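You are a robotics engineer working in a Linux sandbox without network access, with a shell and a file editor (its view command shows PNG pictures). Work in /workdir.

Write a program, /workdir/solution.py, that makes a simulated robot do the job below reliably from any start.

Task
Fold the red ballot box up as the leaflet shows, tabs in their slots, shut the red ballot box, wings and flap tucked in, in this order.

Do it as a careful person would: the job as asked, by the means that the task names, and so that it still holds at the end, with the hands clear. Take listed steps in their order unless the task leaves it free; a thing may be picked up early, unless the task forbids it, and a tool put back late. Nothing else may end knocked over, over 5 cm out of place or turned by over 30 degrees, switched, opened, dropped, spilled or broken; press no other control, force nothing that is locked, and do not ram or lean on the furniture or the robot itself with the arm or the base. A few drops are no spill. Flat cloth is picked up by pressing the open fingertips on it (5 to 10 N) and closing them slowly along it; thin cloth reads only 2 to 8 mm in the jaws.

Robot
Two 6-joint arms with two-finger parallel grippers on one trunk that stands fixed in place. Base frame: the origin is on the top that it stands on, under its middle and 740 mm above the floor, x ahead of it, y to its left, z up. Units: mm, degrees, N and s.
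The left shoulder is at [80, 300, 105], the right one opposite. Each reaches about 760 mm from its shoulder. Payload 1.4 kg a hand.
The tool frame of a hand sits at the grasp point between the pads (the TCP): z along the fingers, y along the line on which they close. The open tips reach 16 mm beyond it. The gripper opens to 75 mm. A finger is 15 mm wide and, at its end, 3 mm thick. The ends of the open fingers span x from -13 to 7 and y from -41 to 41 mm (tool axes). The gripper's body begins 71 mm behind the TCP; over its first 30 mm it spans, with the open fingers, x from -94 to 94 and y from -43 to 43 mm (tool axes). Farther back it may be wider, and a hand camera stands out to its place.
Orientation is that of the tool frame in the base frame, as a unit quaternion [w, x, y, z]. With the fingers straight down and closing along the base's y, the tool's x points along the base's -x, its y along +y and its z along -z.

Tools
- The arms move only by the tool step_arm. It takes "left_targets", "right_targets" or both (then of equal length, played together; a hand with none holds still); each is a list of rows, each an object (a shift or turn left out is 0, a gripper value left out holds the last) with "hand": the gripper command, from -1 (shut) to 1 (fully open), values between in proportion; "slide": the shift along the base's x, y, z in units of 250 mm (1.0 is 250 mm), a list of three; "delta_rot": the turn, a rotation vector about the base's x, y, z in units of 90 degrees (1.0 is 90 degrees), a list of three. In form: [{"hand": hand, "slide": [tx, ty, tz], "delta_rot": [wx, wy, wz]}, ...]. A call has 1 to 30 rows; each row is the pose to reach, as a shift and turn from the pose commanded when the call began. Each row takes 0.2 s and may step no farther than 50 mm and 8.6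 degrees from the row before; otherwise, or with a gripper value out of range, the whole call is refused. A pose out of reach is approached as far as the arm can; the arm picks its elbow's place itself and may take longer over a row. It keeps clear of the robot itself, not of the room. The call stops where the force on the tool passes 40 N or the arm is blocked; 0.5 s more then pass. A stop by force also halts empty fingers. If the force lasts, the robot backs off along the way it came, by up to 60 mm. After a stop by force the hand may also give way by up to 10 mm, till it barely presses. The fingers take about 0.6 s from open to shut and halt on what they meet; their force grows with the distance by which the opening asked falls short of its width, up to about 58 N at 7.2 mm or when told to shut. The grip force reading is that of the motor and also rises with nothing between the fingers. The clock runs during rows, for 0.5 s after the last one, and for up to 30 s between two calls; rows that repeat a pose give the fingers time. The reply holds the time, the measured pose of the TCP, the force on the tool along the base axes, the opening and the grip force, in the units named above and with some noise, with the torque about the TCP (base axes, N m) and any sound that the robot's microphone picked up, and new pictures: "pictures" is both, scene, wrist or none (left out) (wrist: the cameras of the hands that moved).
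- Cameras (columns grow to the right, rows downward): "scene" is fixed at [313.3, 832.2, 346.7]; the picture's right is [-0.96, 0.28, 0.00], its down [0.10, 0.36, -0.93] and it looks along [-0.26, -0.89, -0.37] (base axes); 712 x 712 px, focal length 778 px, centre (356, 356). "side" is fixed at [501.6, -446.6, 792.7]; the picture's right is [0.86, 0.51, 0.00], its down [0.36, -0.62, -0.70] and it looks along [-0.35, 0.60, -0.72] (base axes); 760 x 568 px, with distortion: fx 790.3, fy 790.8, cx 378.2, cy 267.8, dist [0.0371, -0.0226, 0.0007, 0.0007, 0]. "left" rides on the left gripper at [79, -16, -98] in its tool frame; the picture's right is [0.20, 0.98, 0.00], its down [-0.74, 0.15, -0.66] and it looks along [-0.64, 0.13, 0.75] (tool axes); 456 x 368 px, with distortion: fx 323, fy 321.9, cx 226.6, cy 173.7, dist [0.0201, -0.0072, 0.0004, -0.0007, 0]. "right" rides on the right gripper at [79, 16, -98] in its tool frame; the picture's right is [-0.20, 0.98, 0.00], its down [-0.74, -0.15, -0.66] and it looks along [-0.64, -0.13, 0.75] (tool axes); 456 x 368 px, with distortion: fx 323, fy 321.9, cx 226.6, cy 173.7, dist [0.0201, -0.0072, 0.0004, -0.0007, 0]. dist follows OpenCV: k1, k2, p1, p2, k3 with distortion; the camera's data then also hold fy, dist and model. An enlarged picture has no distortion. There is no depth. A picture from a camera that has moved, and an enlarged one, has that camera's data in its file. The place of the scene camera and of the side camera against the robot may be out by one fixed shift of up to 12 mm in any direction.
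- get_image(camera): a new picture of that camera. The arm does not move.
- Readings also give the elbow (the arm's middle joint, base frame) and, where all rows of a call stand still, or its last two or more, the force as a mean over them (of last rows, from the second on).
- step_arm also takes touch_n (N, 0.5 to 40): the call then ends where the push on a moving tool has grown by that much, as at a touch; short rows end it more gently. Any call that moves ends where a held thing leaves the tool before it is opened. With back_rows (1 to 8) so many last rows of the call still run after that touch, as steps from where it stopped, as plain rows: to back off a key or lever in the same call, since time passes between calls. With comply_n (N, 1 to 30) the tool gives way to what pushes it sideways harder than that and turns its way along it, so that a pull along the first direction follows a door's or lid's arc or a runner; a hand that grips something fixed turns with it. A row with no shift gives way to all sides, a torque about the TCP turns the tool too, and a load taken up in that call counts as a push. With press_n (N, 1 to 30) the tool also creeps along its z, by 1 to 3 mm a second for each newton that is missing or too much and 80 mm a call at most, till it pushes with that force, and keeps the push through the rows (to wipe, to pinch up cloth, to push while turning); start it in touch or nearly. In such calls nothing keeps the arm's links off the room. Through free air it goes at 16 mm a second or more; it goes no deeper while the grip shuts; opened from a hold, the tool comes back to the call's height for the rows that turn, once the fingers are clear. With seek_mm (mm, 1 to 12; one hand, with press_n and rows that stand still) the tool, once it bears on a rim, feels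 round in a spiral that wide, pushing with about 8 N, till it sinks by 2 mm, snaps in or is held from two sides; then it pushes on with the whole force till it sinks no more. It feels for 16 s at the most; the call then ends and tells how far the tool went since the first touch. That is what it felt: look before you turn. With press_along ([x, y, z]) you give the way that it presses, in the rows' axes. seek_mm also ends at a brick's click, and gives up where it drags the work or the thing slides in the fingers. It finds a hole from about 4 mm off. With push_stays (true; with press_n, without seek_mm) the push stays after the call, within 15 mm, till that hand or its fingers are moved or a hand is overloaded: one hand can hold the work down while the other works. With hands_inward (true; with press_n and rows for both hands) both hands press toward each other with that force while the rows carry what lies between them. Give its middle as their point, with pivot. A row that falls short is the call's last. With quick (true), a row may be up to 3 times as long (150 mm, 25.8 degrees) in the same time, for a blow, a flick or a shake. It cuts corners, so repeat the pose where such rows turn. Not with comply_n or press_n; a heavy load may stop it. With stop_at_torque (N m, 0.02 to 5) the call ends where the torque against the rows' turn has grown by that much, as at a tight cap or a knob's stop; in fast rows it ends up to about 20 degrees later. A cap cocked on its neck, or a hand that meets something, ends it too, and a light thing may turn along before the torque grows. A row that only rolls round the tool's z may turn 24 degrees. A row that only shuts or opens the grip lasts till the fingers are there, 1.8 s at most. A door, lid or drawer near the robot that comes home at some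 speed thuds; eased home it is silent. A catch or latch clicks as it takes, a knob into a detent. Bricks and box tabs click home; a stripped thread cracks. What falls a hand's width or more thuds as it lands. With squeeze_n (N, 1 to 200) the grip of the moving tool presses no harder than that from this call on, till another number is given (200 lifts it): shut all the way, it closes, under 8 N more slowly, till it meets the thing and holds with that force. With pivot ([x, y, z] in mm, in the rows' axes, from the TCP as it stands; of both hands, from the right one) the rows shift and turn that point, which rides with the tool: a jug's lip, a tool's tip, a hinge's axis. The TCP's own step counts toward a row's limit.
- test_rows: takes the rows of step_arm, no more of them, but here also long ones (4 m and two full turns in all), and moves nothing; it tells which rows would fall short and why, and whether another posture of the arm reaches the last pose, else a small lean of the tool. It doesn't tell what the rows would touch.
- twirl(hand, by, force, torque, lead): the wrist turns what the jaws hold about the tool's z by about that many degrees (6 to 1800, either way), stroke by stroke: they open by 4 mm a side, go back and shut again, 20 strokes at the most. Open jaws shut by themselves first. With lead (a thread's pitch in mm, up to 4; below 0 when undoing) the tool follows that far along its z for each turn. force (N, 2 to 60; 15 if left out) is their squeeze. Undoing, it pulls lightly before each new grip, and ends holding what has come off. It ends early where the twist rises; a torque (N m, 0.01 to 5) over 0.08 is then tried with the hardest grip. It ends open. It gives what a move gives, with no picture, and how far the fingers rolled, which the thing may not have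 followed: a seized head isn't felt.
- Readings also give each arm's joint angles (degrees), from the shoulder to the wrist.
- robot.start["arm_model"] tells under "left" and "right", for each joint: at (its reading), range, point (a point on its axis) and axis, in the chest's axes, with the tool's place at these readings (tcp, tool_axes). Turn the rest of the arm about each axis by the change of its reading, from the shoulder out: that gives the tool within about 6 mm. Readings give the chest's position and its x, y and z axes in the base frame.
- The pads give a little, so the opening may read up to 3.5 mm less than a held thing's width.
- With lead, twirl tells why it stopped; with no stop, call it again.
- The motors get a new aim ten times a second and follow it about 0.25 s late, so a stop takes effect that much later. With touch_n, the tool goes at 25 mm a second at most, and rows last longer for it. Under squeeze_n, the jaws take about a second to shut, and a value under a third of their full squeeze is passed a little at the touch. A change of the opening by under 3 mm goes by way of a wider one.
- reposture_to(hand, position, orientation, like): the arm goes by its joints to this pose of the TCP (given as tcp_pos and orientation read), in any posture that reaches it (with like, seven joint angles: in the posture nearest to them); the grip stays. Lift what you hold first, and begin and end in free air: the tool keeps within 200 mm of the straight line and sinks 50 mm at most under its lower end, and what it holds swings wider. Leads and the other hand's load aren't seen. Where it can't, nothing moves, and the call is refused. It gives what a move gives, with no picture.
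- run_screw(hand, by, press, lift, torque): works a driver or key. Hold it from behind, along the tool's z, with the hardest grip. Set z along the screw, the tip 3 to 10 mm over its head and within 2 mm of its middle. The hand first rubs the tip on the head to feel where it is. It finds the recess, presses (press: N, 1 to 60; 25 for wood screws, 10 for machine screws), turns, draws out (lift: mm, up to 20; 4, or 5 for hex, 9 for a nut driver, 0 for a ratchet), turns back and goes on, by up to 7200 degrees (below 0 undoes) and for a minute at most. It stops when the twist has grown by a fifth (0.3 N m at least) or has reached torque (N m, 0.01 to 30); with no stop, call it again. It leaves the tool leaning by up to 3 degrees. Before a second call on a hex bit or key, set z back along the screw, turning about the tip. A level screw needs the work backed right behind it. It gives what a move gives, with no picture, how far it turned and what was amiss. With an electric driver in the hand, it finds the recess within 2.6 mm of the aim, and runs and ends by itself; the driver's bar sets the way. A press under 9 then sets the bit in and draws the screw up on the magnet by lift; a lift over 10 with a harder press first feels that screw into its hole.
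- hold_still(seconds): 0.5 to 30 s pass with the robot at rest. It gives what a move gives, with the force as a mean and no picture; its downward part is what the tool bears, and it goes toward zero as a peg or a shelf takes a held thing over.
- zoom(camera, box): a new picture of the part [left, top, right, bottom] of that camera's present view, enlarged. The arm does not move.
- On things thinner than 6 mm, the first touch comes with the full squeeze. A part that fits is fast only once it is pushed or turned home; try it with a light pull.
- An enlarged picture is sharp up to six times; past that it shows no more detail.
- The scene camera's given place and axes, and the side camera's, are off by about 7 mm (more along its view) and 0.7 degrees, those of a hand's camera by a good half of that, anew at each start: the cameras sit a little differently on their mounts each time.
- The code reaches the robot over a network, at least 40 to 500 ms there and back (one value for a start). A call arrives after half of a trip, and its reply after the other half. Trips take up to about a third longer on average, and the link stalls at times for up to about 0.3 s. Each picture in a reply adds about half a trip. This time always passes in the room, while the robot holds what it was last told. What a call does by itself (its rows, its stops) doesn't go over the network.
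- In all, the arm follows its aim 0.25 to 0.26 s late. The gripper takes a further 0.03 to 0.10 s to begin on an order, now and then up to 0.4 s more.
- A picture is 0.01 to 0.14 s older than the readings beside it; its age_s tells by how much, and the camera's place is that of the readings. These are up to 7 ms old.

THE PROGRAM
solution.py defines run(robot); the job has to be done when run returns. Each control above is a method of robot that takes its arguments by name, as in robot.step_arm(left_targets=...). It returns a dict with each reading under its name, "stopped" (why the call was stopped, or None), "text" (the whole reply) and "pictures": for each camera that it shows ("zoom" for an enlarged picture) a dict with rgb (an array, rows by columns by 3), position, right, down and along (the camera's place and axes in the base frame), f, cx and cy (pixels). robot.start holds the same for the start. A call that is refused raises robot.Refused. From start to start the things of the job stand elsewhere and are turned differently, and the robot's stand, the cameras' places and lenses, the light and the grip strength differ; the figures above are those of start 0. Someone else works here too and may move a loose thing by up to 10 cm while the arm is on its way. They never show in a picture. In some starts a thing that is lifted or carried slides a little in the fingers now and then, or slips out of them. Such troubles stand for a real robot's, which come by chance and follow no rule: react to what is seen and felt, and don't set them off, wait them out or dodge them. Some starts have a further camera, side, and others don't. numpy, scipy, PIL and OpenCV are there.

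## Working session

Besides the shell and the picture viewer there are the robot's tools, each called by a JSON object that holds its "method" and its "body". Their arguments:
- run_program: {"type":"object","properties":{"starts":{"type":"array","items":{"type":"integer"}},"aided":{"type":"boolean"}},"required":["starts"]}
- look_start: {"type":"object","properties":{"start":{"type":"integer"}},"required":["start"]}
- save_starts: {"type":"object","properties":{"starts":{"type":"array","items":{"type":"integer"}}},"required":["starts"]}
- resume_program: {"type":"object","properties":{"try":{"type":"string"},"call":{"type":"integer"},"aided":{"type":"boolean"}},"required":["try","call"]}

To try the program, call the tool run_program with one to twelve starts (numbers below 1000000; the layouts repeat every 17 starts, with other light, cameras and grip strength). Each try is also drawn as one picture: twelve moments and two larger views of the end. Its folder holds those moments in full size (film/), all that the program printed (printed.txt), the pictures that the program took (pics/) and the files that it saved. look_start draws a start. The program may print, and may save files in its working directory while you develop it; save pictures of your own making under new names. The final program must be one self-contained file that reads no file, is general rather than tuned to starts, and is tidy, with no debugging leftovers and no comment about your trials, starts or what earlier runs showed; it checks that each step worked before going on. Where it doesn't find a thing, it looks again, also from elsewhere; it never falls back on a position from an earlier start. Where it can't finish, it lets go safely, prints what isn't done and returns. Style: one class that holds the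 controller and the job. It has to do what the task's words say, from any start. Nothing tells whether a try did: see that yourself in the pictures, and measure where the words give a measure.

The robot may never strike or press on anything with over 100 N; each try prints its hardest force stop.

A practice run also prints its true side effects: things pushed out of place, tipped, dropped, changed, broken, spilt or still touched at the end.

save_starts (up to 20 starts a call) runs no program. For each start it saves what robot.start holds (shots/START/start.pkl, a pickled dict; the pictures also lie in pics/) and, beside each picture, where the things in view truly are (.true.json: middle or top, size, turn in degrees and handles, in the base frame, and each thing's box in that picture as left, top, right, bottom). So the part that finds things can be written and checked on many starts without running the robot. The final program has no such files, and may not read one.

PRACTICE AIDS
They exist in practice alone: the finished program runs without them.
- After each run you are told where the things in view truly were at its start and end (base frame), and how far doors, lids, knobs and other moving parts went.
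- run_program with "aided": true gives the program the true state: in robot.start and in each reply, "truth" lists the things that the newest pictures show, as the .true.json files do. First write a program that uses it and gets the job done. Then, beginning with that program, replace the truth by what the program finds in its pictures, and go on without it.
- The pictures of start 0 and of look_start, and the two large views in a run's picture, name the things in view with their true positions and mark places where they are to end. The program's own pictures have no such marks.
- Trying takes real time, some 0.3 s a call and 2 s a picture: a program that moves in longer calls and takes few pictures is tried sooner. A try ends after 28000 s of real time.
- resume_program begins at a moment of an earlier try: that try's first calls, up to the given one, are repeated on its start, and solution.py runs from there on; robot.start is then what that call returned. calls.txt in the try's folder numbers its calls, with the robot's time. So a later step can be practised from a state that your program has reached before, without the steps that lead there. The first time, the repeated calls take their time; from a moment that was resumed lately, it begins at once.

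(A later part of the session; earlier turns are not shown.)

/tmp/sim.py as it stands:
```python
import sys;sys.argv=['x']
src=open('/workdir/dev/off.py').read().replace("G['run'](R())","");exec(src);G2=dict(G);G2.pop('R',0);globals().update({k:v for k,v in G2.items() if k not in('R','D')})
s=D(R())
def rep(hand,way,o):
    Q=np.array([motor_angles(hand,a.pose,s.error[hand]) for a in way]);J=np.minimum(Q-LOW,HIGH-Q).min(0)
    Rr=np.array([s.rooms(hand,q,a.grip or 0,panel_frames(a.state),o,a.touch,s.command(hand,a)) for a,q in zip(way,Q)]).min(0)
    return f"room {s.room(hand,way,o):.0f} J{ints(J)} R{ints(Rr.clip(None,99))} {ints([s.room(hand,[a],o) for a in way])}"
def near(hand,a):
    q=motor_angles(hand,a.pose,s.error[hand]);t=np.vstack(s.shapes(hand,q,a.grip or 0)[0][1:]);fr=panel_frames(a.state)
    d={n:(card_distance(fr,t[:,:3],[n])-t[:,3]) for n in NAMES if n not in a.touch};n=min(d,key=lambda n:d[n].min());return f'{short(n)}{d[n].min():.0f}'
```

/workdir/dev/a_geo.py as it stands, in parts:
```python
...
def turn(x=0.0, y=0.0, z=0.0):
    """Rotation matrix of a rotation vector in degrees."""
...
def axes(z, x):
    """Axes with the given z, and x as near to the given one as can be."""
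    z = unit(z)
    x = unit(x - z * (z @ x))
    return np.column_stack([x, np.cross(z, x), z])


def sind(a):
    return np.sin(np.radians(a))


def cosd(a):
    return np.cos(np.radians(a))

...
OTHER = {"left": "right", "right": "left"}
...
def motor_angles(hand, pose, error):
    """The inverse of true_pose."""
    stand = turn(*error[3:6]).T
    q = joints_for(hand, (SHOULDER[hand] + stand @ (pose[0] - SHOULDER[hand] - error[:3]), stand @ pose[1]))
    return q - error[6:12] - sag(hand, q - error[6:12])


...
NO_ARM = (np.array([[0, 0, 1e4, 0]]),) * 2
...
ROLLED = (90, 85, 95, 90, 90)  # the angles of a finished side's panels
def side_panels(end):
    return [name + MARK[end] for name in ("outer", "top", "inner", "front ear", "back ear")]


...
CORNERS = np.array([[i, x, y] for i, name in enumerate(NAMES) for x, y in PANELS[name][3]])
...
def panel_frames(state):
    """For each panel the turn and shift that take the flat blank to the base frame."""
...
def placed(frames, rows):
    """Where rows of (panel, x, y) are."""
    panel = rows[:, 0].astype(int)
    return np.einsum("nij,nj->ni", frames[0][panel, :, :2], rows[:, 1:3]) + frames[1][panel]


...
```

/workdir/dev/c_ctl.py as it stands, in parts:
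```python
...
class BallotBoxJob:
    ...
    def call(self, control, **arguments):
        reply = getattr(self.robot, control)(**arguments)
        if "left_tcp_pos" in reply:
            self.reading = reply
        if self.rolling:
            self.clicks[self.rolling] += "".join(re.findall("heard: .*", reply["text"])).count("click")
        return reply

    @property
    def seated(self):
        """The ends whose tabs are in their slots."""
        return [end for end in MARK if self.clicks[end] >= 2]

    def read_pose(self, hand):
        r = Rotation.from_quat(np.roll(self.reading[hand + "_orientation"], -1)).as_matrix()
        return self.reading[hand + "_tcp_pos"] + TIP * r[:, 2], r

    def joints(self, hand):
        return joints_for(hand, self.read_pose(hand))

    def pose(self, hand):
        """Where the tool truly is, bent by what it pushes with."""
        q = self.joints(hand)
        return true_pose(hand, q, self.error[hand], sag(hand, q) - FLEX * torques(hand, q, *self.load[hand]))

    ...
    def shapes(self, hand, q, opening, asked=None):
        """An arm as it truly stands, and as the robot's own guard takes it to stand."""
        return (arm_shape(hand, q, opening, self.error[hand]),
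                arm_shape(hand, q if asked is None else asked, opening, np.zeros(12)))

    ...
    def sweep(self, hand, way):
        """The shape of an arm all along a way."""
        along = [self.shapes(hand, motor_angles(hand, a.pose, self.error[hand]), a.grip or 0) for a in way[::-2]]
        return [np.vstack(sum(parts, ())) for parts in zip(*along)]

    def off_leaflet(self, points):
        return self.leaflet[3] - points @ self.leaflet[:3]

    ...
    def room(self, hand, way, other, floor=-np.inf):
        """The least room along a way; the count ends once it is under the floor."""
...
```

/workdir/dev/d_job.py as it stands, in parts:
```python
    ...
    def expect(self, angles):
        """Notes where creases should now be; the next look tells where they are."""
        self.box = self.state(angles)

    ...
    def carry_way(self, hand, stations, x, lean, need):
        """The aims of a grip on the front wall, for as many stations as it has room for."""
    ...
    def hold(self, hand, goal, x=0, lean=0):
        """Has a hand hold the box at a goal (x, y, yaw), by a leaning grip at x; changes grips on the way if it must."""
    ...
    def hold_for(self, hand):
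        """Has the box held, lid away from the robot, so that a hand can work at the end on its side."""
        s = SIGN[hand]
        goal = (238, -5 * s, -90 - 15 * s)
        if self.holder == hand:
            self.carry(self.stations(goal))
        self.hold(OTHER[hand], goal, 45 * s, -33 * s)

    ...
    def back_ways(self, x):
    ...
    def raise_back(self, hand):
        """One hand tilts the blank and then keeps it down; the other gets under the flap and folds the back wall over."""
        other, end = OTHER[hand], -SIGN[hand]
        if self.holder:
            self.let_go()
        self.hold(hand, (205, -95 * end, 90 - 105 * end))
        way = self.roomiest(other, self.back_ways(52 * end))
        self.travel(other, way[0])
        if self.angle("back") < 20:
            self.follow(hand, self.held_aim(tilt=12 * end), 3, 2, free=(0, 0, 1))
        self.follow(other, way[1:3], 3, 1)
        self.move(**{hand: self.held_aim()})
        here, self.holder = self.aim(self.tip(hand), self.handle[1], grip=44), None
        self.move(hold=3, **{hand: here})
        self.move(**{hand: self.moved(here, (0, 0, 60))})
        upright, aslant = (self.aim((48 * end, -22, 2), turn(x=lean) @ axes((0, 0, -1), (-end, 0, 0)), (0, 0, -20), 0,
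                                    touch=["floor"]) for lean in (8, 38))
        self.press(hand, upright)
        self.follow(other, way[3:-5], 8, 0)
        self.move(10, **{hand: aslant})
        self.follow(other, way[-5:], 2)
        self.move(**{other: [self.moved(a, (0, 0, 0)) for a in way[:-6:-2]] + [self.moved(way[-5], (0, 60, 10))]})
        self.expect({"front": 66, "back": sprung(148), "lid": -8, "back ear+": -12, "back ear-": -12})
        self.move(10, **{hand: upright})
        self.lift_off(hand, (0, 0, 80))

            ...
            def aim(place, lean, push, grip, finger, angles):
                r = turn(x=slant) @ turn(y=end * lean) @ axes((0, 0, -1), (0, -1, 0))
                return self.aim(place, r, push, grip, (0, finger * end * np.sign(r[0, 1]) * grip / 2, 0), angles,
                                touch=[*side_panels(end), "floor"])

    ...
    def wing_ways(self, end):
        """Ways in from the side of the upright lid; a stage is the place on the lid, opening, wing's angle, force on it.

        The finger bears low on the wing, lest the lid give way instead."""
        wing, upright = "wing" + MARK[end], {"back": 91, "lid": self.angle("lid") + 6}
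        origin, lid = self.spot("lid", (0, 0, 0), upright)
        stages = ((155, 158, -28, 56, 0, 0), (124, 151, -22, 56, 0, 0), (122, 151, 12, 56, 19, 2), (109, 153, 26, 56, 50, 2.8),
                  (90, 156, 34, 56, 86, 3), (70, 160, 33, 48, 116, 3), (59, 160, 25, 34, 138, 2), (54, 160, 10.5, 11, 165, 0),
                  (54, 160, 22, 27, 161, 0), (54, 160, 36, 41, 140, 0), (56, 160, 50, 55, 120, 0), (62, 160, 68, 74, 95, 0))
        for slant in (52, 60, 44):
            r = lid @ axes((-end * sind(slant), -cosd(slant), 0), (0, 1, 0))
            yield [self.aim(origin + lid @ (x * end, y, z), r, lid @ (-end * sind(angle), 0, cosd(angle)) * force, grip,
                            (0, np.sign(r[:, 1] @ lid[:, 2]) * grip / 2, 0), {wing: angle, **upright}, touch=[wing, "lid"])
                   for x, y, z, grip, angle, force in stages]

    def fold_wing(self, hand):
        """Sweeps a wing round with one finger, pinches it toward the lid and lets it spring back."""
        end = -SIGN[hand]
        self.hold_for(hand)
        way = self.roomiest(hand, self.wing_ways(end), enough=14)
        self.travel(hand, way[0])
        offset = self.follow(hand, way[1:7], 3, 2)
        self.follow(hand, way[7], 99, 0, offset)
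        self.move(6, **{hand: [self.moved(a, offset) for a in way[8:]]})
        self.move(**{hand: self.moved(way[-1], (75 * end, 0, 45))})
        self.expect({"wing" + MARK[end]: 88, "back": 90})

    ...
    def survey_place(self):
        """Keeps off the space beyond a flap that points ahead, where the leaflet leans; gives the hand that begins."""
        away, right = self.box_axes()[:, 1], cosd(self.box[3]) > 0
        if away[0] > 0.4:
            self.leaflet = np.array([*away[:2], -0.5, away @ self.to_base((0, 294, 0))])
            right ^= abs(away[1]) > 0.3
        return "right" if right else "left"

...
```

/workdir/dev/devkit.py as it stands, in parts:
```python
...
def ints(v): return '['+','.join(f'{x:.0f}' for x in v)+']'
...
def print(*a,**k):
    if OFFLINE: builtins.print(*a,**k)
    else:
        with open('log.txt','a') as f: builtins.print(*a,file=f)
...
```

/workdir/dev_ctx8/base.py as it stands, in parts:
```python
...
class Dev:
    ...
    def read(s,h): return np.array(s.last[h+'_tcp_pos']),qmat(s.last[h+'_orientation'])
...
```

View /workdir/runs/063_start4/pics/000_side.png

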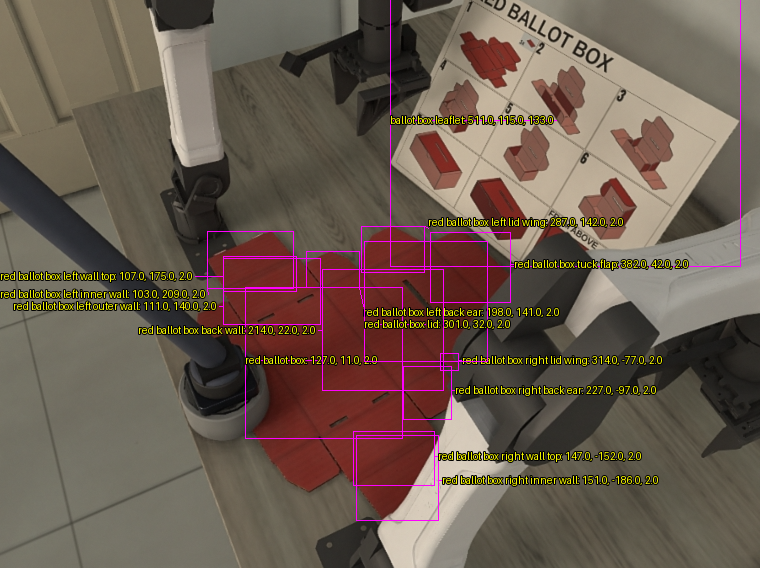

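View /workdir/runs/063_start4/pics/000_scene.png

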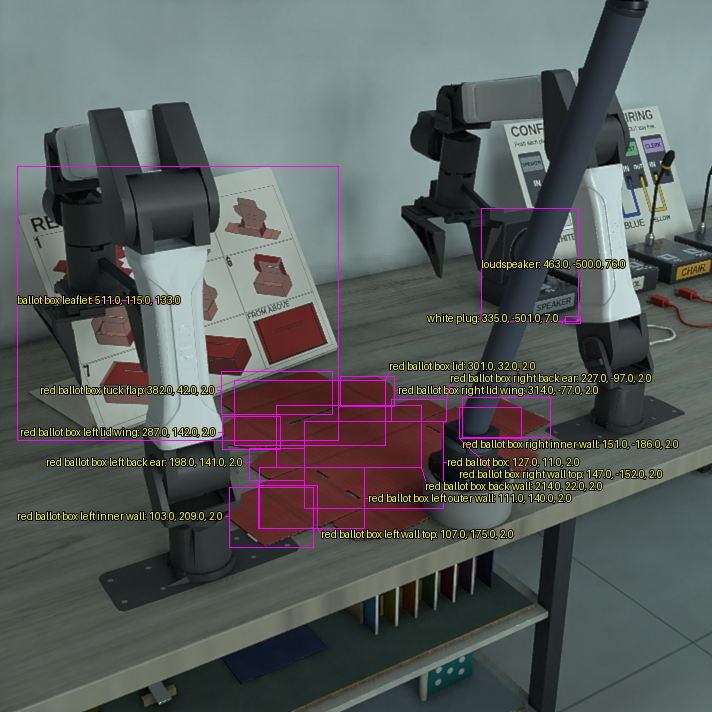

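```bash
cd /workdir && sed -n 1,200p dev/a_geo.py
```

```text
import re
from contextlib import suppress
from itertools import product
from types import SimpleNamespace

import cv2
import numpy as np
from scipy.spatial import ConvexHull
from scipy.spatial.distance import cdist
from scipy.spatial.transform import Rotation

# ---------------------------------------------------------------- rotations

def turn(x=0.0, y=0.0, z=0.0):
    """Rotation matrix of a rotation vector in degrees."""
    size = (x * x + y * y + z * z) ** 0.5
    if size < 1e-9:
        return np.eye(3)
    k = np.array([[0, -z, y], [z, 0, -x], [-y, x, 0]]) / size
    return np.eye(3) + np.sin(np.radians(size)) * k + (1 - np.cos(np.radians(size))) * k @ k


def turn_of(matrix):
    return Rotation.from_matrix(matrix).as_rotvec(degrees=True)


def unit(v):
    v = np.asarray(v, float)
    return v / np.linalg.norm(v)


def axes(z, x):
    """Axes with the given z, and x as near to the given one as can be."""
    z = unit(z)
    x = unit(x - z * (z @ x))
    return np.column_stack([x, np.cross(z, x), z])


def sind(a):
    return np.sin(np.radians(a))


def cosd(a):
    return np.cos(np.radians(a))

# ---------------------------------------------------------------- the arms
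# A tool pose is (place of the middle of the fingertips, axes).

HANDS = ("left", "right")
SIGN = {"left": 1, "right": -1}
OTHER = {"left": "right", "right": "left"}
SHOULDER = {h: np.array([60.0, 300.0 * SIGN[h], 105.0]) for h in HANDS}
LOW = np.array([-148, -88, 2, -88, 2, -118.0])
HIGH = np.array([173, 118, 175, 88, 178, 118.0])
HOME = np.array([0, 15, 82, 78, 90, 0.0])
DOWN = np.diag([-1.0, 1.0, -1.0])
TIP = 16.0                                                  # fingertips beyond the TCP
GIVE = np.degrees(1 / np.array([80, 80, 80, 10, 10, 10.0]))  # servo, degrees per N m
FLEX = np.array([0.09, 0.09, 0.08, 0.9, 1.3, 0.9])           # behind the motors, degrees per N m


def chain(hand, q):
    """Tool pose, a point on each joint's axis, and those axes."""
    s = SIGN[hand]
    r = turn(z=-s * q[0])
    p1 = SHOULDER[hand] + 20 * r[:, 0]
    side = r[:, 1]
    p2 = p1 + r @ turn(y=q[1]) @ [0, 0, 264]
    p3 = p2 + r @ turn(y=q[1] + q[2] - 90) @ [245, 0, 60]
    r = r @ turn(y=q[1] + q[2] + q[3] - 180)
    p4, ahead = p3 - 73.9 * r[:, 2], r[:, 0]
    r = r @ turn(x=s * (q[4] - 90)) @ turn(z=s * q[5])
    return ((p4 + r @ [-44, 0, -166.4 - TIP], r @ DOWN), np.array([SHOULDER[hand], p1, p2, p3, p4, p4]),
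            np.array([[0, 0, -s], side, side, side, s * ahead, s * r[:, 2]]))


def joints_for(hand, pose):
    """Joint angles for a tool pose; out of reach, those of the stretched arm."""
    s, (p, r) = SIGN[hand], pose
    wrist = p - (166.4 + TIP) * r[:, 2] - 44 * r[:, 0] - SHOULDER[hand]
    azimuth = np.degrees(np.arctan2(wrist[1], wrist[0]))
    m = turn(z=-azimuth) @ r @ DOWN
    pitch, yaw, roll = np.degrees([np.arctan2(m[0, 2], m[2, 2]), -np.arcsin(np.clip(m[1, 2], -1, 1)),
                                   np.arctan2(m[1, 0], m[1, 1])])
    out, up = np.hypot(*wrist[:2]) - 20 + 73.9 * sind(pitch), wrist[2] + 73.9 * cosd(pitch)
    fore = np.hypot(245, 60)
    bend = np.arccos(np.clip((out ** 2 + up ** 2 - 264 ** 2 - fore ** 2) / (2 * 264 * fore), -1, 1))
    shoulder = np.degrees(np.arctan2(out, up) - np.arctan2(fore * np.sin(bend), 264 + fore * np.cos(bend)))
    elbow = np.degrees(bend + np.arctan2(60, 245))
    return np.array([-s * azimuth, shoulder, elbow, (pitch - shoulder - elbow) % 360 - 180, 90 + s * yaw, s * roll])


def joint_room(q):
    return min((q - LOW).min(), (HIGH - q).min(), q[2] - 20)


def wrist_reach(q):
    """How far the wrist is from the first joint's axis, near which the arm would swing round."""
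    return 20 + 264 * sind(q[1]) + 245 * sind(q[1] + q[2]) - 60 * cosd(q[1] + q[2]) + 73.9 * sind(q[1] + q[2] + q[3])


def torques(hand, q, force, at=(0, 0, 0)):
    """Joint torques (N m) of a force at a point of the tool."""
    (p, r), points, lines = chain(hand, q)
    return (np.cross(p + r @ at - points, force) * lines).sum(1) / 1000


def sag(hand, q):
    """How far the arm's own weight bends each joint."""
    (p, r), pts, lines = chain(hand, q)
    where = np.array([(pts[1] + pts[2]) / 2, (pts[2] + pts[3]) / 2,
                      (pts[3] + pts[4]) / 2 + 30 * SIGN[hand] * lines[4], pts[4] + 20 * r[:, 2],
                      p + r @ [-40, 0, -116]])
    weight = 9.81 * np.array([1.47, 0.98, 0.47, 0.4, 0.55])
    load = np.zeros(6)
    for j in range(1, 6):
        lever = weight[j - 1:] @ (where[j - 1:] - pts[j])
        load[j] = (lever[0] * lines[j, 1] - lever[1] * lines[j, 0]) / 1000
    return FLEX * load


def true_pose(hand, q, error, bent=None):
    """Where the tool is at motor angles q; error: stand shift, stand turn, joint offsets."""
    p, r = chain(hand, q + error[6:12] + (sag(hand, q) if bent is None else bent))[0]
    stand = turn(*error[3:6])
    return SHOULDER[hand] + error[:3] + stand @ (p - SHOULDER[hand]), stand @ r


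def motor_angles(hand, pose, error):
    """The inverse of true_pose."""
    stand = turn(*error[3:6]).T
    q = joints_for(hand, (SHOULDER[hand] + stand @ (pose[0] - SHOULDER[hand] - error[:3]), stand @ pose[1]))
    return q - error[6:12] - sag(hand, q - error[6:12])


def block(xs, ys, zs):
    return np.array([[x, y, z] for x in xs for y in ys for z in zs], float)


# One finger, from its tip back: (z, how far it reaches toward -x, thickness).
FINGER = [(0, -6, 2), (-20, -23, 5.5), (-50, -50, 17), (-68, -88, 26), (-87, -92, 26)]
FINGER_BLOCKS = [np.vstack([block((x, 7), (0, t), (z,)) for z, x, t in pair]) for pair in zip(FINGER, FINGER[1:])]
PALM = block((-94, 12), (-48, 48), (-87, -117))
FINGER_HULLS = [ConvexHull(b).equations for b in FINGER_BLOCKS]
PALM_HULL = ConvexHull(PALM).equations
# The mast and the plates under the arms, as rods (end, end, radius).
STAND = ([((0, 0, 5), (0, 0, 35), 52), ((0, 0, 50), (0, 0, 85), 38), ((0, 0, 80), (-170, 0, 650), 22)]
         + [((x, 211 * s, 44), (x, 389 * s, 44), 14) for x in (41, 62, 83) for s in (1, -1)])


def arm_rods(hand, q, error):
    """The arm behind the palm as rods (end, end, radius)."""
    (p, r), pts, lines = chain(hand, q + error[6:12])
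    side, ahead, y = lines[1], SIGN[hand] * lines[4], -16 * SIGN[hand]
    knee = pts[2] + turn(*(side * -63)) @ unit(pts[3] - pts[2]) * 60
    rods = [(pts[0] - [0, 0, 100], pts[0], 42), (pts[1] - 15 * side, pts[1] + 15 * side, 46), (pts[1], pts[2], 42),
            (pts[2] - 28 * side, pts[2] + 28 * side, 52), (pts[2], knee, 56), (knee, pts[3], 44),
            (pts[3] - 12 * side, pts[3] + 12 * side, 42), (pts[3], pts[4], 38), (pts[4], pts[4] + 75 * ahead, 40),
            (p + r @ [-44, 0, -125], pts[4], 32), (p + r @ [-20, 0, -141], p + r @ [80, y, -124], 7),
            (p + r @ [85, y, -121], p + r @ [87, y, -123], 19)]
    stand = turn(*error[3:6])
    return [(*(SHOULDER[hand] + error[:3] + stand @ (e - SHOULDER[hand]) for e in (a, b)), size) for a, b, size in rods]


def balls_of(rods):
    """Rods as rows of (x, y, z, radius)."""
    ends = np.array([[[*a, size], [*b, size]] for a, b, size in rods], float)
    counts = 1 + (np.linalg.norm(ends[:, 1] - ends[:, 0], axis=1) / ends[:, 0, 3].clip(15)).astype(int)
    return np.vstack([a + np.arange(n + 1)[:, None] / n * (b - a) for (a, b), n in zip(ends, counts)])


FINGER_SKIN = np.array([[x, y, -z] for z in (0, 7, 14, 21, 30, 40, 50, 59, 68, 78)
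                        for reach, thick in [[np.interp(z, [-f[0] for f in FINGER], [f[k] for f in FINGER]) for k in (1, 2)]]
                        for x in np.linspace(reach, 6.5, 2 + int(-reach / 14)) for y in (0, thick)])
BLADE_SKIN = np.array([[x, y, -z] for z in range(0, 69, 2)
                       for reach, thick in [[np.interp(z, [-f[0] for f in FINGER], [f[k] for f in FINGER]) for k in (1, 2)]]
                       for x in (reach, 6.5) for y in (-thick, thick)])
PALM_SKIN = block(np.linspace(-94, 12, 7), np.linspace(-48, 48, 7), (-87, -117))
STAND_BALLS = balls_of(STAND)
NO_ARM = (np.array([[0, 0, 1e4, 0]]),) * 2


def hand_skin(pose, opening):
    """Points on fingers and palm as rows of (x, y, z, 0)."""
    finger = FINGER_SKIN + [0, opening / 2, 0]
    points = np.vstack([finger, finger * [1, -1, 1], PALM_SKIN]) @ pose[1].T + pose[0]
    return np.column_stack([points, np.zeros(len(points))])


def gap(a, b):
    """Least distance between two sets of balls."""
    return (cdist(a[:, :3], b[:, :3]) - a[:, 3:] - b[:, 3]).min()


def arm_shape(hand, q, opening, error):
    """Balls that cover an arm: its root, its forearm, and its hand with the wrist."""
    rods = arm_rods(hand, q, error)
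    return (balls_of(rods[:3]), balls_of(rods[3:6]),
            np.vstack([hand_skin(true_pose(hand, q, error, 0), opening), balls_of(rods[6:])]))
```

```bash
cd /workdir && sed -n 200,413p dev/a_geo.py
```

```text
SWEEP = np.array([6, 6, 5.5, 4.5, 3.5, 1.8])  # about how far the hand goes, mm per degree of each joint


def free_way(start, goal, is_free):
    """Joint angles to pass on a free way from start to goal (two growing trees, then short cuts), or None."""
    random = np.random.default_rng(0)

    def reach(a, b, most=np.inf):
        """How far it is free from a toward b."""
        count = int(np.linalg.norm((b - a) * SWEEP) / 11) + 1
        for k in range(count):
            if k >= most or not is_free(a + (b - a) * (k + 1) / count):
                return a + (b - a) * k / count
        return b

    def grow(tree, target, most):
        branch = min(tree, key=lambda way: np.linalg.norm((way[-1] - target) * SWEEP))
        end = reach(branch[-1], target, most)
        if not np.array_equal(end, branch[-1]):
            branch = branch + [end]
            tree.append(branch)
        return branch

    trees, way = [[[start]], [[goal]]], [start, goal] if reach(start, goal) is goal else None
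    for k in range(0 if way else 600):
        near = start + (goal - start) * random.uniform() + random.normal(size=6) * (140 + k / 2) / SWEEP
        one = grow(trees[k % 2], np.clip(near, LOW + 4, HIGH - 4), 10)
        two = grow(trees[1 - k % 2], one[-1], np.inf)
        if np.array_equal(one[-1], two[-1]):
            way = two + one[-2::-1] if k % 2 else one + two[-2::-1]
            break
    if way is None:
        return None
    short, k = [], 0
    while k < len(way) - 1:
        k = next(j for j in range(len(way) - 1, k, -1) if j == k + 1 or reach(way[k], way[j]) is way[j])
        short.append(way[k])
    return short


def tool_turns(leans):
    """Tool axes that lean from straight down by these angles, to all sides and with any roll."""
    return [turn(lean * cosd(side), lean * sind(side)) @ turn(z=roll) @ DOWN
            for lean in leans for side in range(0, 360, 30 if lean else 360) for roll in range(0, 360, 45)]


def blade_turns(inward, leans, slants=(0, 20, -20, 40, -40)):
    """Tool axes whose flat side faces a direction, leaning back from it and slanting across it."""
    across = np.cross(inward, (0, 0, 1))
    return [axes(cosd(slant) * (sind(lean) * np.array(inward) - [0, 0, cosd(lean)]) + sind(slant) * across, side * across)
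            for lean in leans for slant in slants for side in (1, -1)]


def rod_distance(a0, a1, b0, b1):
    """Distance between segments; the arguments broadcast."""
    u, v, w = a1 - a0, b1 - b0, a0 - b0
    uu, vv, uv, uw, vw = ((m * n).sum(-1) for m, n in ((u, u), (v, v), (u, v), (u, w), (v, w)))
    s = np.clip((uv * vw - vv * uw) / (uu * vv - uv * uv + 1e-9), 0, 1)
    t = np.clip((uv * s + vw) / (vv + 1e-9), 0, 1)
    s = np.clip((uv * t - uw) / (uu + 1e-9), 0, 1)
    return np.linalg.norm(w + s[..., None] * u - t[..., None] * v, axis=-1)

# ---------------------------------------------------------------- the box
# Box axes: x along the floor, y toward the lid, z up. Panels are given as they lie in the flat blank:
# (parent, point on the crease, direction of the crease, outline).

def both_halves(half):
    return half + [(-x, y) for x, y in half[::-1]]


def make_panels():
    ear = [(95, 59.7), (143, 59.7), (146.5, 63), (146.5, 101.5), (122, 115), (95, 117)]
    wing = [(87, 122), (96, 123), (106, 127.5), (116, 136), (126, 148), (134, 159), (141, 170), (141, 203), (87, 222)]
    flap = [(82.7, 228.7), (82.7, 266), (81.2, 273.7), (76.8, 280.1), (70.4, 284.5), (62.7, 286)]
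    panels = {"floor": (None, (0, 0), (1, 0), both_halves([(98.1, -56.5), (98.1, 56.5)])),
              "front": ("floor", (0, -56.5), (-1, 0), both_halves([(95, -119.3), (95, -56.5)])),
              "back": ("floor", (0, 56.5), (1, 0), both_halves([(95, 56.5), (95, 119.6)])),
              "lid": ("back", (0, 119.6), (1, 0), both_halves([(87.5, 119.6), (87.5, 228.7)])),
              "flap": ("lid", (0, 228.7), (1, 0), both_halves(flap))}
    for s, end in ((1, "+"), (-1, "-")):
        for name, parent, crease, outline in (
                ("front ear", "front", 95, [(x, -y) for x, y in ear]), ("back ear", "back", 95, ear),
                ("outer", "floor", 98.1, [(98.1, -57.8), (161.2, -57.8), (161.2, 57.8), (98.1, 57.8)]),
                ("top", "outer" + end, 161.2, [(161.2, -53.7), (168, -53.7), (168, 53.7), (161.2, 53.7)]),
                ("inner", "top" + end, 168, [(168, -53.7), (228.3, -51), (228.3, 51), (168, 53.7)]),
                ("wing", "lid", 87, wing)):
            panels[name + end] = (parent, (s * crease, 0), (0, -s), [(s * x, y) for x, y in outline])
    return panels


PANELS = make_panels()
NAMES = list(PANELS)
INDEX = {name: i for i, name in enumerate(NAMES)}
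HOLES = {"lid": [both_halves([(45, 154.5), (45, 162.5)])],
         "front": [[(10 * cosd(a), 10 * sind(a) - 119.3) for a in range(0, 181, 30)]]}
MOMENT = {"front": 210, "back": 210, "lid": 220, "flap": 200, "outer": 130, "top": 120, "inner": 120, "wing": 110,
          "front ear": 62, "back ear": 62}  # N mm at which a crease yields
MARK = {1: "+", -1: "-"}  # the ends of the box
HALF = 1.5  # half the card's thickness
ROLLED = (90, 85, 95, 90, 90)  # the angles of a finished side's panels


def side_panels(end):
    return [name + MARK[end] for name in ("outer", "top", "inner", "front ear", "back ear")]


def sprung(angle):
    """Where a crease comes to rest after a fold to this angle."""
    return 0.6 * angle - 4


def anticlockwise(outline):
    p = np.array(outline, float)
    q = np.roll(p, -1, 0)
    return p if (p[:, 0] * q[:, 1] - p[:, 1] * q[:, 0]).sum() > 0 else p[::-1]


def half_planes(outline):
    p = anticlockwise(outline)
    e = np.roll(p, -1, 0) - p
    n = np.column_stack([e[:, 1], -e[:, 0]]) / np.linalg.norm(e, axis=1)[:, None]
    return n.T, (n * p).sum(1)


BORDERS = [half_planes(PANELS[name][3]) for name in NAMES]
HOLE_BORDERS = [[half_planes(hole) for hole in HOLES.get(name, [])] for name in NAMES]


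def on_panel(i, xy):
    normals, offsets = BORDERS[i]
    inside = (xy @ normals < offsets).all(1)
    for normals, offsets in HOLE_BORDERS[i]:
        inside &= ~(xy @ normals < offsets).all(1)
    return inside


def rim_samples(step):
    """Rows of (panel, x, y, direction x, direction y, whether it is cut or a crease) along all edges."""
    rows = []
    for i, name in enumerate(NAMES):
        for ring in [anticlockwise(PANELS[name][3])] + [anticlockwise(h)[::-1] for h in HOLES.get(name, [])]:
            for a, b in zip(ring, np.roll(ring, -1, 0)):
                t, count = unit(b - a), max(1, round(np.linalg.norm(b - a) / step))
                for p in a + np.outer((np.arange(count) + 0.5) / count, b - a):
                    at_tab = abs(p[0]) > 228 and 17 < abs(p[1]) < 43
                    inward = np.array([[-t[1], t[0]]]) / 2
                    beyond = [k for k in range(len(NAMES)) if on_panel(k, p - inward)[0]]
                    if not at_tab and on_panel(i, p + inward)[0] and all(k < i for k in beyond):
                        rows.append([i, *p, *t, not beyond])
    return np.array(rows)


def borne_by(crease):
    """The panels that move with a crease."""
    return [crease] + [panel for name in NAMES if PANELS[name][0] == crease for panel in borne_by(name)]


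RIM = rim_samples(4)
CORNERS = np.array([[i, x, y] for i, name in enumerate(NAMES) for x, y in PANELS[name][3]])
# The state of the box: x, y, z, yaw, tilt about its x and y, then the angle of every crease.
STATE = {name: i for i, name in enumerate(["x", "y", "z", "yaw", "tilt x", "tilt y"] + NAMES[1:])}
ANYWHERE = 25  # the spread of a crease whose angle is not known


def panel_frames(state):
    """For each panel the turn and shift that take the flat blank to the base frame."""
    r, p = np.empty((len(NAMES), 3, 3)), np.empty((len(NAMES), 3))
    r[0], p[0] = turn(z=state[3]) @ turn(state[4], state[5]), state[:3] + [0, 0, HALF]
    for i, name in enumerate(NAMES[1:], 1):
        parent, (x, y), (dx, dy), _ = PANELS[name]
        j, fold = INDEX[parent], turn(dx * state[5 + i], dy * state[5 + i])
        r[i], p[i] = r[j] @ fold, p[j] + r[j] @ ([x, y, 0] - fold @ [x, y, 0])
    return r, p


def placed(frames, rows):
    """Where rows of (panel, x, y) are."""
    panel = rows[:, 0].astype(int)
    return np.einsum("nij,nj->ni", frames[0][panel, :, :2], rows[:, 1:3]) + frames[1][panel]


def first_hit(frames, origin, rays, own=-1):
    """How far along each ray the card is met, other than the ray's own panel; infinite where it is not."""
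    nearest = np.full(len(rays), np.inf)
    for i, (r, p) in enumerate(zip(*frames)):
        o, d = (origin - p) @ r, rays @ r
        t = (np.sign(o[2]) * HALF - o[2]) / np.where(abs(d[:, 2]) < 1e-9, 1e-9, d[:, 2])
        met = (t > 0) & (t < nearest) & (own != i) & on_panel(i, o[:2] + t[:, None] * d[:, :2])
        nearest[met] = t[met]
    return nearest


def card_distance(frames, points, names=NAMES):
    """Distance of each point from the named panels."""
    nearest = np.full(len(points), np.inf)
    for i in map(INDEX.get, names):
        flat = (points - frames[1][i]) @ frames[0][i]
        beside = (flat[:, :2] @ BORDERS[i][0] - BORDERS[i][1]).max(1)
        nearest = np.minimum(nearest, np.hypot(beside.clip(0), (abs(flat[:, 2]) - HALF).clip(0)))
    return nearest



def crease_options(state, crease, spread):
    """States with a crease at any angle at which it can rest; a side wall may be curled, or caught upright."""
    roll = [STATE[name + crease[-1]] for name in ("top", "inner")
            if crease.startswith("outer") and spread[STATE[name + crease[-1]]] == ANYWHERE]
    rests = [*product(range(0, 70, 7), range(0, 131, 13)), (90, 180)] if roll else product(range(-42, 115, 5), [0])
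    for angle, rolled in rests:
        option = state.copy()
        option[STATE[crease]], option[roll] = angle, rolled / 2
        yield option
```

```bash
cd /workdir && ./mk 014_start11 cal && cat > /tmp/e10.py <<'E'
exec(open('/tmp/sim.py').read())
s.error={k:0*v for k,v in s.error.items()};s.attempt=0
s.leaflet=np.array([.974,.225,-.5,427])
hand='left';end=-1;e='-';sg=1
for x,y,yaw in ((238,-5,-105),(206,-5,-97),(206,-40,-105),(190,-60,-105),(190,-60,-120)):
    s.box[:]=0;s.box[[0,1,3]]=x,y,yaw;s.expect({'front':90,'back':91,'lid':-10});s.expect(zip(side_panels(1),ROLLED));s.expect(zip(side_panels(-1),ROLLED))
    w=s.carry_way(OTHER[hand],[s.box[:4]],45*sg,-33*sg,-50);w[0].grip=2;o=s.sweep(OTHER[hand],w);print(x,y,yaw,'holder',w[0].room)
    for way in s.wing_ways(end):
        print(rep(hand,way,o))
        a=way[1];q=motor_angles(hand,a.pose,s.error[hand]);t=np.vstack(s.shapes(hand,q,a.grip)[0][1:]);d=s.off_leaflet(t[:,:3])-t[:,3];k=d.argmin();print('   worst',ints(t[k]),'tool',ints((t[k,:3]-a.pose[0])@a.pose[1]),ints(q))
E
python3 /tmp/e10.py
```

```text
/workdir/runs/014_start11/ck_cal.pkl call 50
238 -5 -105 holder 19.346081151956753
room -88 J[151,87,53,13,35,21] R[99,99,67,-88,15,99] [-88,-68,-37,-16,6,25,18,16,15,15,16,22]
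   worst [494,241,162,40] tool [-54,-73,-187] [8,28,97,67,39,78]
room -105 J[150,83,50,10,27,22] R[99,99,68,-105,25,99] [-105,-86,-55,-34,-13,6,14,16,19,25,27,33]
   worst [494,252,131,40] tool [-60,-72,-186] [6,31,97,68,31,73]
room -69 J[151,90,57,14,44,18] R[99,99,67,-69,9,99] [-69,-48,-18,4,25,17,11,11,10,9,10,15]
   worst [493,226,190,40] tool [-49,-74,-188] [10,25,95,67,46,83]
206 -5 -97 holder 19.09841851796899
room -23 J[147,78,36,25,35,4] R[99,99,67,-23,14,99] [-23,-5,28,35,35,26,18,16,15,13,14,18]
   worst [427,267,169,40] tool [-44,-75,-186] [5,12,119,54,38,87]
room -40 J[145,80,31,24,28,3] R[99,99,68,-40,25,99] [-40,-22,11,33,36,33,19,13,12,10,11,17]
   worst [427,279,139,40] tool [-49,-75,-185] [3,16,121,52,30,83]
room -6 J[148,77,41,24,44,4] R[99,99,66,-6,8,99] [-6,13,34,35,27,16,10,10,9,8,9,14]
   worst [426,252,196,40] tool [-39,-75,-186] [8,9,116,56,46,91]
206 -40 -105 holder 10.563695690014306
room -44 J[145,88,46,24,35,6] R[99,99,67,-44,15,99] [-44,-22,10,33,35,27,18,16,16,15,17,22]
   worst [463,197,172,40] tool [-40,-75,-186] [14,21,107,55,38,89]
room -63 J[146,90,41,23,27,5] R[99,99,68,-63,25,99] [-63,-40,-9,15,36,35,23,18,17,15,16,21]
   worst [464,209,144,40] tool [-44,-75,-186] [13,24,109,53,30,86]
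room -25 J[142,88,51,23,44,6] R[99,99,66,-25,9,99] [-25,-3,29,35,27,17,11,11,10,9,10,15]
   worst [460,182,198,40] tool [-37,-75,-187] [16,19,104,58,46,92]
190 -60 -105 holder 6.610064406892008
room -20 J[139,86,43,30,35,-1] R[99,99,67,-20,15,99] [-20,4,35,35,31,12,3,-1,-2,-4,-4,-1]
   worst [445,172,179,40] tool [-32,-75,-186] [18,18,111,49,37,95]
room -39 J[141,88,37,31,27,-4] R[99,99,67,-39,25,99] [-39,-14,19,35,30,6,-5,-9,-10,-12,-12,-8]
   worst [447,183,153,40] tool [-34,-75,-185] [17,20,114,45,29,94]
room -2 J[137,86,49,28,44,-1] R[99,99,66,-1,10,99] [-1,23,34,35,27,12,4,2,1,-1,-2,0]
   worst [442,157,203,40] tool [-30,-74,-187] [20,16,108,53,46,98]
190 -60 -120 holder 18.343067239903707
room -71 J[139,78,64,8,35,22] R[99,99,67,-71,16,99] [-71,-44,-18,5,29,27,19,17,16,16,17,23]
   worst [501,111,164,40] tool [-51,-73,-188] [23,36,83,71,38,79]
room -91 J[141,74,61,5,27,24] R[99,99,68,-91,26,99] [-91,-65,-39,-16,8,32,30,27,26,26,28,32]
   worst [504,121,133,40] tool [-57,-72,-187] [22,40,84,72,31,74]
room -48 J[137,81,67,9,44,20] R[99,99,67,-48,10,99] [-48,-21,5,27,28,18,12,12,11,10,11,16]
   worst [495,97,192,40] tool [-47,-74,-189] [25,34,81,71,46,83]
```

```bash
cd /workdir && python3 - <<'E'
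p='dev/d_job.py';t=open(p).read()
old=t[t.index('        stages = ((155, 158, -28, 56, 0, 0)'):t.index('    def fold_wing')]
new='''        roomy = ((155, 158, -28, 56, 0, 0), (124, 151, -22, 56, 0, 0), (122, 151, 12, 56, 19, 2))
        tight = ((128, 155, -30, 10, 0, 0), (124, 151, -20, 10, 0, 0), (122, 151, 12, 40, 19, 2))
        stages = ((109, 153, 26, 56, 50, 2.8), (90, 156, 34, 56, 86, 3), (70, 160, 33, 48, 116, 3), (59, 160, 25, 34, 138, 2),
                  (54, 160, 10.5, 11, 165, 0), (54, 160, 22, 27, 161, 0), (54, 160, 36, 41, 140, 0), (56, 160, 50, 55, 120, 0),
                  (62, 160, 68, 74, 95, 0))
        for way_in, slant in product((roomy, tight), (52, 60, 44)):
            r = lid @ axes((-end * sind(slant), -cosd(slant), 0), (0, 1, 0))
            yield [self.aim(origin + lid @ (x * end, y, z), r, lid @ (-end * sind(angle), 0, cosd(angle)) * force, grip,
                            (0, np.sign(r[:, 1] @ lid[:, 2]) * grip / 2, 0), {wing: angle, **upright}, touch=[wing, "lid"])
                   for x, y, z, grip, angle, force in way_in + stages]

'''
t=t.replace(old,new);open(p,'w').write(t)
E
./mk 014_start11 cal; sed -i "s/for a,R in p.imap(one,.*/for a,R in p.imap(one,[('left',x,y,yaw) for x in (226,214,202) for y in (-5,-30) for yaw in (-105,-100,-95)]): print(a,ints(R),flush=True)/" /tmp/e9.py; time python3 /tmp/e9.py
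```

```text
/workdir/runs/014_start11/ck_cal.pkl call 50
('left', 226, -5, -105) [28,10,2,3,7,19,-24]
('left', 226, -5, -100) [28,10,3,10,12,16,-5]
('left', 226, -5, -95) [28,10,7,7,15,1,9]
('left', 226, -30, -105) [22,10,2,4,17,19,-14]
('left', 226, -30, -100) [28,10,7,3,17,16,5]
('left', 226, -30, -95) [28,9,7,7,17,4,-9]
('left', 214, -5, -105) [28,10,2,3,18,19,-13]
('left', 214, -5, -100) [28,10,7,6,24,10,7]
('left', 214, -5, -95) [28,9,7,7,10,-9,7]
('left', 214, -30, -105) [17,10,7,10,28,19,-2]
('left', 214, -30, -100) [20,10,7,7,20,11,8]
('left', 214, -30, -95) [28,9,8,7,12,-7,-14]
('left', 202, -5, -105) [28,10,7,10,10,16,-1]
('left', 202, -5, -100) [28,10,7,3,17,4,8]
('left', 202, -5, -95) [28,15,9,4,1,-12,2]
('left', 202, -30, -105) [15,10,7,7,17,16,9]
('left', 202, -30, -100) [14,9,8,7,19,4,3]
('left', 202, -30, -95) [20,13,9,7,2,-10,-20]
real	0m23.641s
user	0m43.987s
sys	0m0.063s
```

```bash
cd /workdir && cat > /tmp/e11.py <<'E'
exec(open('/tmp/sim.py').read())
from multiprocessing import Pool
s.error={k:0*v for k,v in s.error.items()};s.attempt=0
def best(hand,ways,o,enough=16):
    m=-30
    for w in ways:
        m=max(m,s.room(hand,w,o,m))
        if m>=enough: break
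    return m
def one(a):
    x,y,yaw,cx,lf=a;hand,other,end='right','left',1
    s.leaflet=np.array([.974,.225,-.5,427+lf])
    s.box[:]=0;s.box[[0,1,3]]=x,y,yaw;s.expect({'front':90})
    w=s.carry_way(hand,[s.box[:4]],0,0,-50)
    hr=w[0].room;w[0].grip=2;o=s.sweep(hand,w);R=[hr,s.off_leaflet(placed(panel_frames(s.box),CORNERS)).min()]
    R.append(best(other,s.back_ways(cx*end),o))
    for lean in (8,38):
        R.append(s.room(hand,[s.aim(((cx-4)*end,-22,2),turn(x=lean)@axes((0,0,-1),(-end,0,0)),(0,0,-20),0,touch=['floor','front'])],NO_ARM))
    return a,R
with Pool(2) as p:
    for a,R in p.imap(one,[(205,-95,-15,52,999)]+[(x,y,yaw,cx,0) for x in (205,185) for y in (-95,-120) for yaw in (-15,-5,5) for cx in (52,25)]): print(a,ints(R),flush=True)
E
time python3 /tmp/e11.py
```

```text
(205, -95, -15, 52, 999) [32,1023,23,10,4]
(205, -95, -15, 52, 0) [32,24,-2,10,4]
(205, -95, -15, 25, 0) [32,24,-2,9,6]
(205, -95, -5, 52, 0) [32,17,23,10,4]
(205, -95, -5, 25, 0) [32,17,5,10,7]
(205, -95, 5, 52, 0) [32,16,-4,10,4]
(205, -95, 5, 25, 0) [32,16,2,10,7]
(205, -120, -15, 52, 0) [31,30,-1,9,4]
(205, -120, -15, 25, 0) [31,30,14,9,6]
(205, -120, -5, 52, 0) [31,22,22,10,4]
(205, -120, -5, 25, 0) [31,22,14,10,7]
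(205, -120, 5, 52, 0) [31,22,7,9,4]
(205, -120, 5, 25, 0) [31,22,9,10,7]
(185, -95, -15, 52, 0) [31,44,4,9,4]
(185, -95, -15, 25, 0) [31,44,7,9,6]
(185, -95, -5, 52, 0) [31,36,8,10,4]
(185, -95, -5, 25, 0) [31,36,12,10,6]
(185, -95, 5, 52, 0) [31,36,-2,10,4]
(185, -95, 5, 25, 0) [31,36,-4,10,7]
(185, -120, -15, 52, 0) [31,49,10,9,4]
(185, -120, -15, 25, 0) [31,49,8,9,2]
(185, -120, -5, 52, 0) [31,42,17,9,4]
(185, -120, -5, 25, 0) [31,42,17,9,6]
(185, -120, 5, 52, 0) [31,41,5,9,4]
(185, -120, 5, 25, 0) [31,41,1,10,7]
real	0m6.465s
user	0m12.003s
sys	0m0.091s
```

```bash
cd /workdir && python3 - <<'E'
p='dev/d_job.py';t=open(p).read()
t=t.replace("        goal = (238, -5 * s, -90 - 15 * s)\n","        goal = (214, -22 * s, -90 - 12 * s) if self.cramped else (238, -5 * s, -90 - 15 * s)\n")
t=t.replace("        self.hold(hand, (205, -95 * end, 90 - 105 * end))\n","        self.hold(hand, (200, -110 * end, 90 - 96 * end) if self.cramped else (205, -95 * end, 90 - 105 * end))\n")
open(p,'w').write(t)
p='dev/c_ctl.py';t=open(p).read()
t=t.replace('''    def read_pose(self, hand):''','''    @property
    def cramped(self):
        """Whether the leaflet stands in the space ahead, where the work is done."""
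        return self.leaflet[3] < np.inf

    def read_pose(self, hand):''',1)
open(p,'w').write(t)
E
./mk 014_start11 cal; (python3 dev/off.py 4 > /tmp/o4.txt 2>&1 &  python3 dev/off.py 1 > /tmp/o1.txt 2>&1; wait); cut -c1-170 /tmp/o4.txt; echo; grep -v '^ plan' /tmp/o1.txt | cut -c1-150
```

```text
/workdir/runs/014_start11/ck_cal.pkl call 50
STEP the front wall is not raised ['front'] t 112.7 real 0
STEP the blank could not be turned () t 112.7 real 0
STEP the blank could not be turned () t 136.79999999999998 real 1
STEP the front wall's edge could not be lifted ['front'] t 169.1 real 2
 plan right [104,12,63,9540,19,14,183] z [-17,46,-87] x [-98,-8,15] q [25,1,128,40,61,34] 0.3s
STEP the back wall is not raised ['back', 'front', 'lid', 'back ear+', 'back ear-'] t 258.40000000000003 real 7
STEP a side wall is not raised ['outer-', 'front ear-', 'back ear-'] t 326.60000000000025 real 11
STEP the front ear is not folded in ['front ear-', 'back ear-'] t 326.60000000000025 real 11
 plan left [76,47,59,41,42,10,117] z [64,0,-77] x [-77,0,-64] q [50,-12,141,24,57,-44] 0.1s
STEP the back ear is not folded in ['back ear-', 'front ear-'] t 411.3000000000001 real 18
Trouble: the left hand has no room to work.
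STEP the back ear is not folded in ['back ear-', 'front ear-'] t 438.0000000000001 real 22
 plan left [5,76,121,39,2,10,163] z [49,41,-77] x [87,-19,45] q [38,-9,153,-5,76,117] 0.8s
STEP the tabs are not in their slots ['outer-', 'top-', 'inner-'] t 513.0000000000001 real 27
 plan left [107,21,67,18,49,16,170] z [-0,41,-91] x [-0,-91,-41] q [58,-4,128,33,105,44] 0.3s
STEP a side wall is not raised ['outer+', 'front ear+', 'back ear+'] t 552.5000000000002 real 29
STEP the front ear is not folded in ['front ear+', 'back ear+'] t 552.5000000000002 real 29
 plan right [76,47,59,41,42,10,117] z [-64,0,-77] x [77,-0,-64] q [50,-12,141,24,57,-44] 0.2s
STEP the back ear is not folded in ['back ear+', 'front ear+'] t 603.5000000000001 real 31
 plan right [31,42,74,69,24,7,161] z [-66,56,-50] x [-64,-77,0] q [33,-2,163,-41,66,75] 0.6s
STEP the tabs are not in their slots ['outer+', 'top+', 'inner+'] t 658.5000000000001 real 34
 plan right [107,21,67,18,49,16,170] z [0,41,-91] x [0,-91,-41] q [58,-4,128,33,105,44] 0.2s
STEP a wing is not folded in ['wing+'] t 697.6000000000001 real 35
 plan right [24,140,138,68,37,15,215] z [-79,-1,-62] x [-62,1,79] q [24,-3,133,36,39,109] 0.1s
STEP a wing is not folded in ['wing-'] t 727.0999999999999 real 37
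 plan left [22,143,143,67,21,9,218] z [69,-1,-72] x [72,1,69] q [26,-5,128,42,47,110] 0.1s
STEP the flap is not folded ['flap'] t 788.4999999999998 real 39
STEP the lid is not folded ['lid'] t 875.5999999999991 real 43
 plan left [44,121,89,59,106,12,225] z [57,41,-71] x [-82,29,-50] q [77,-11,132,18,103,-30] 0.1s
STEP the lid is not shut ['lid', 'flap'] t 932.6999999999987 real 45
DONE
DONE n 448 t 997.8999999999983 real 47

STEP the front wall is not raised ['front'] t 112.7 real 0
STEP the blank does not lie at the table's edge () t 119.5 real 0
STEP the back wall is not raised ['back', 'front', 'lid', 'back ear+', 'back ear-'] t 185.19999999999996 real 2
STEP a side wall is not raised ['outer-', 'front ear-', 'back ear-'] t 254.79999999999998 real 5
STEP the front ear is not folded in ['front ear-', 'back ear-'] t 254.79999999999998 real 5
STEP the back ear is not folded in ['back ear-', 'front ear-'] t 331.1999999999998 real 12
STEP the tabs are not in their slots ['outer-', 'top-', 'inner-'] t 385.1999999999998 real 15
STEP a side wall is not raised ['outer+', 'front ear+', 'back ear+'] t 430.7999999999997 real 17
STEP the front ear is not folded in ['front ear+', 'back ear+'] t 430.7999999999997 real 17
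STEP the back ear is not folded in ['back ear+', 'front ear+'] t 492.5999999999997 real 20
STEP the tabs are not in their slots ['outer+', 'top+', 'inner+'] t 546.5999999999997 real 23
STEP a wing is not folded in ['wing+'] t 592.1999999999996 real 25
STEP a wing is not folded in ['wing-'] t 622.0999999999995 real 27
STEP the flap is not folded ['flap'] t 683.8999999999993 real 30
STEP the lid is not folded ['lid'] t 770.9999999999986 real 33
STEP the lid is not shut ['lid', 'flap'] t 828.0999999999982 real 36
DONE
DONE n 410 t 893.2999999999978 real 38
```

```bash
cd /workdir && sed -i 's/away @ self.to_base((0, 294, 0))/away @ self.to_base((0, 300, 0))/' dev/d_job.py && ./mk
```

```text
(no output)
```

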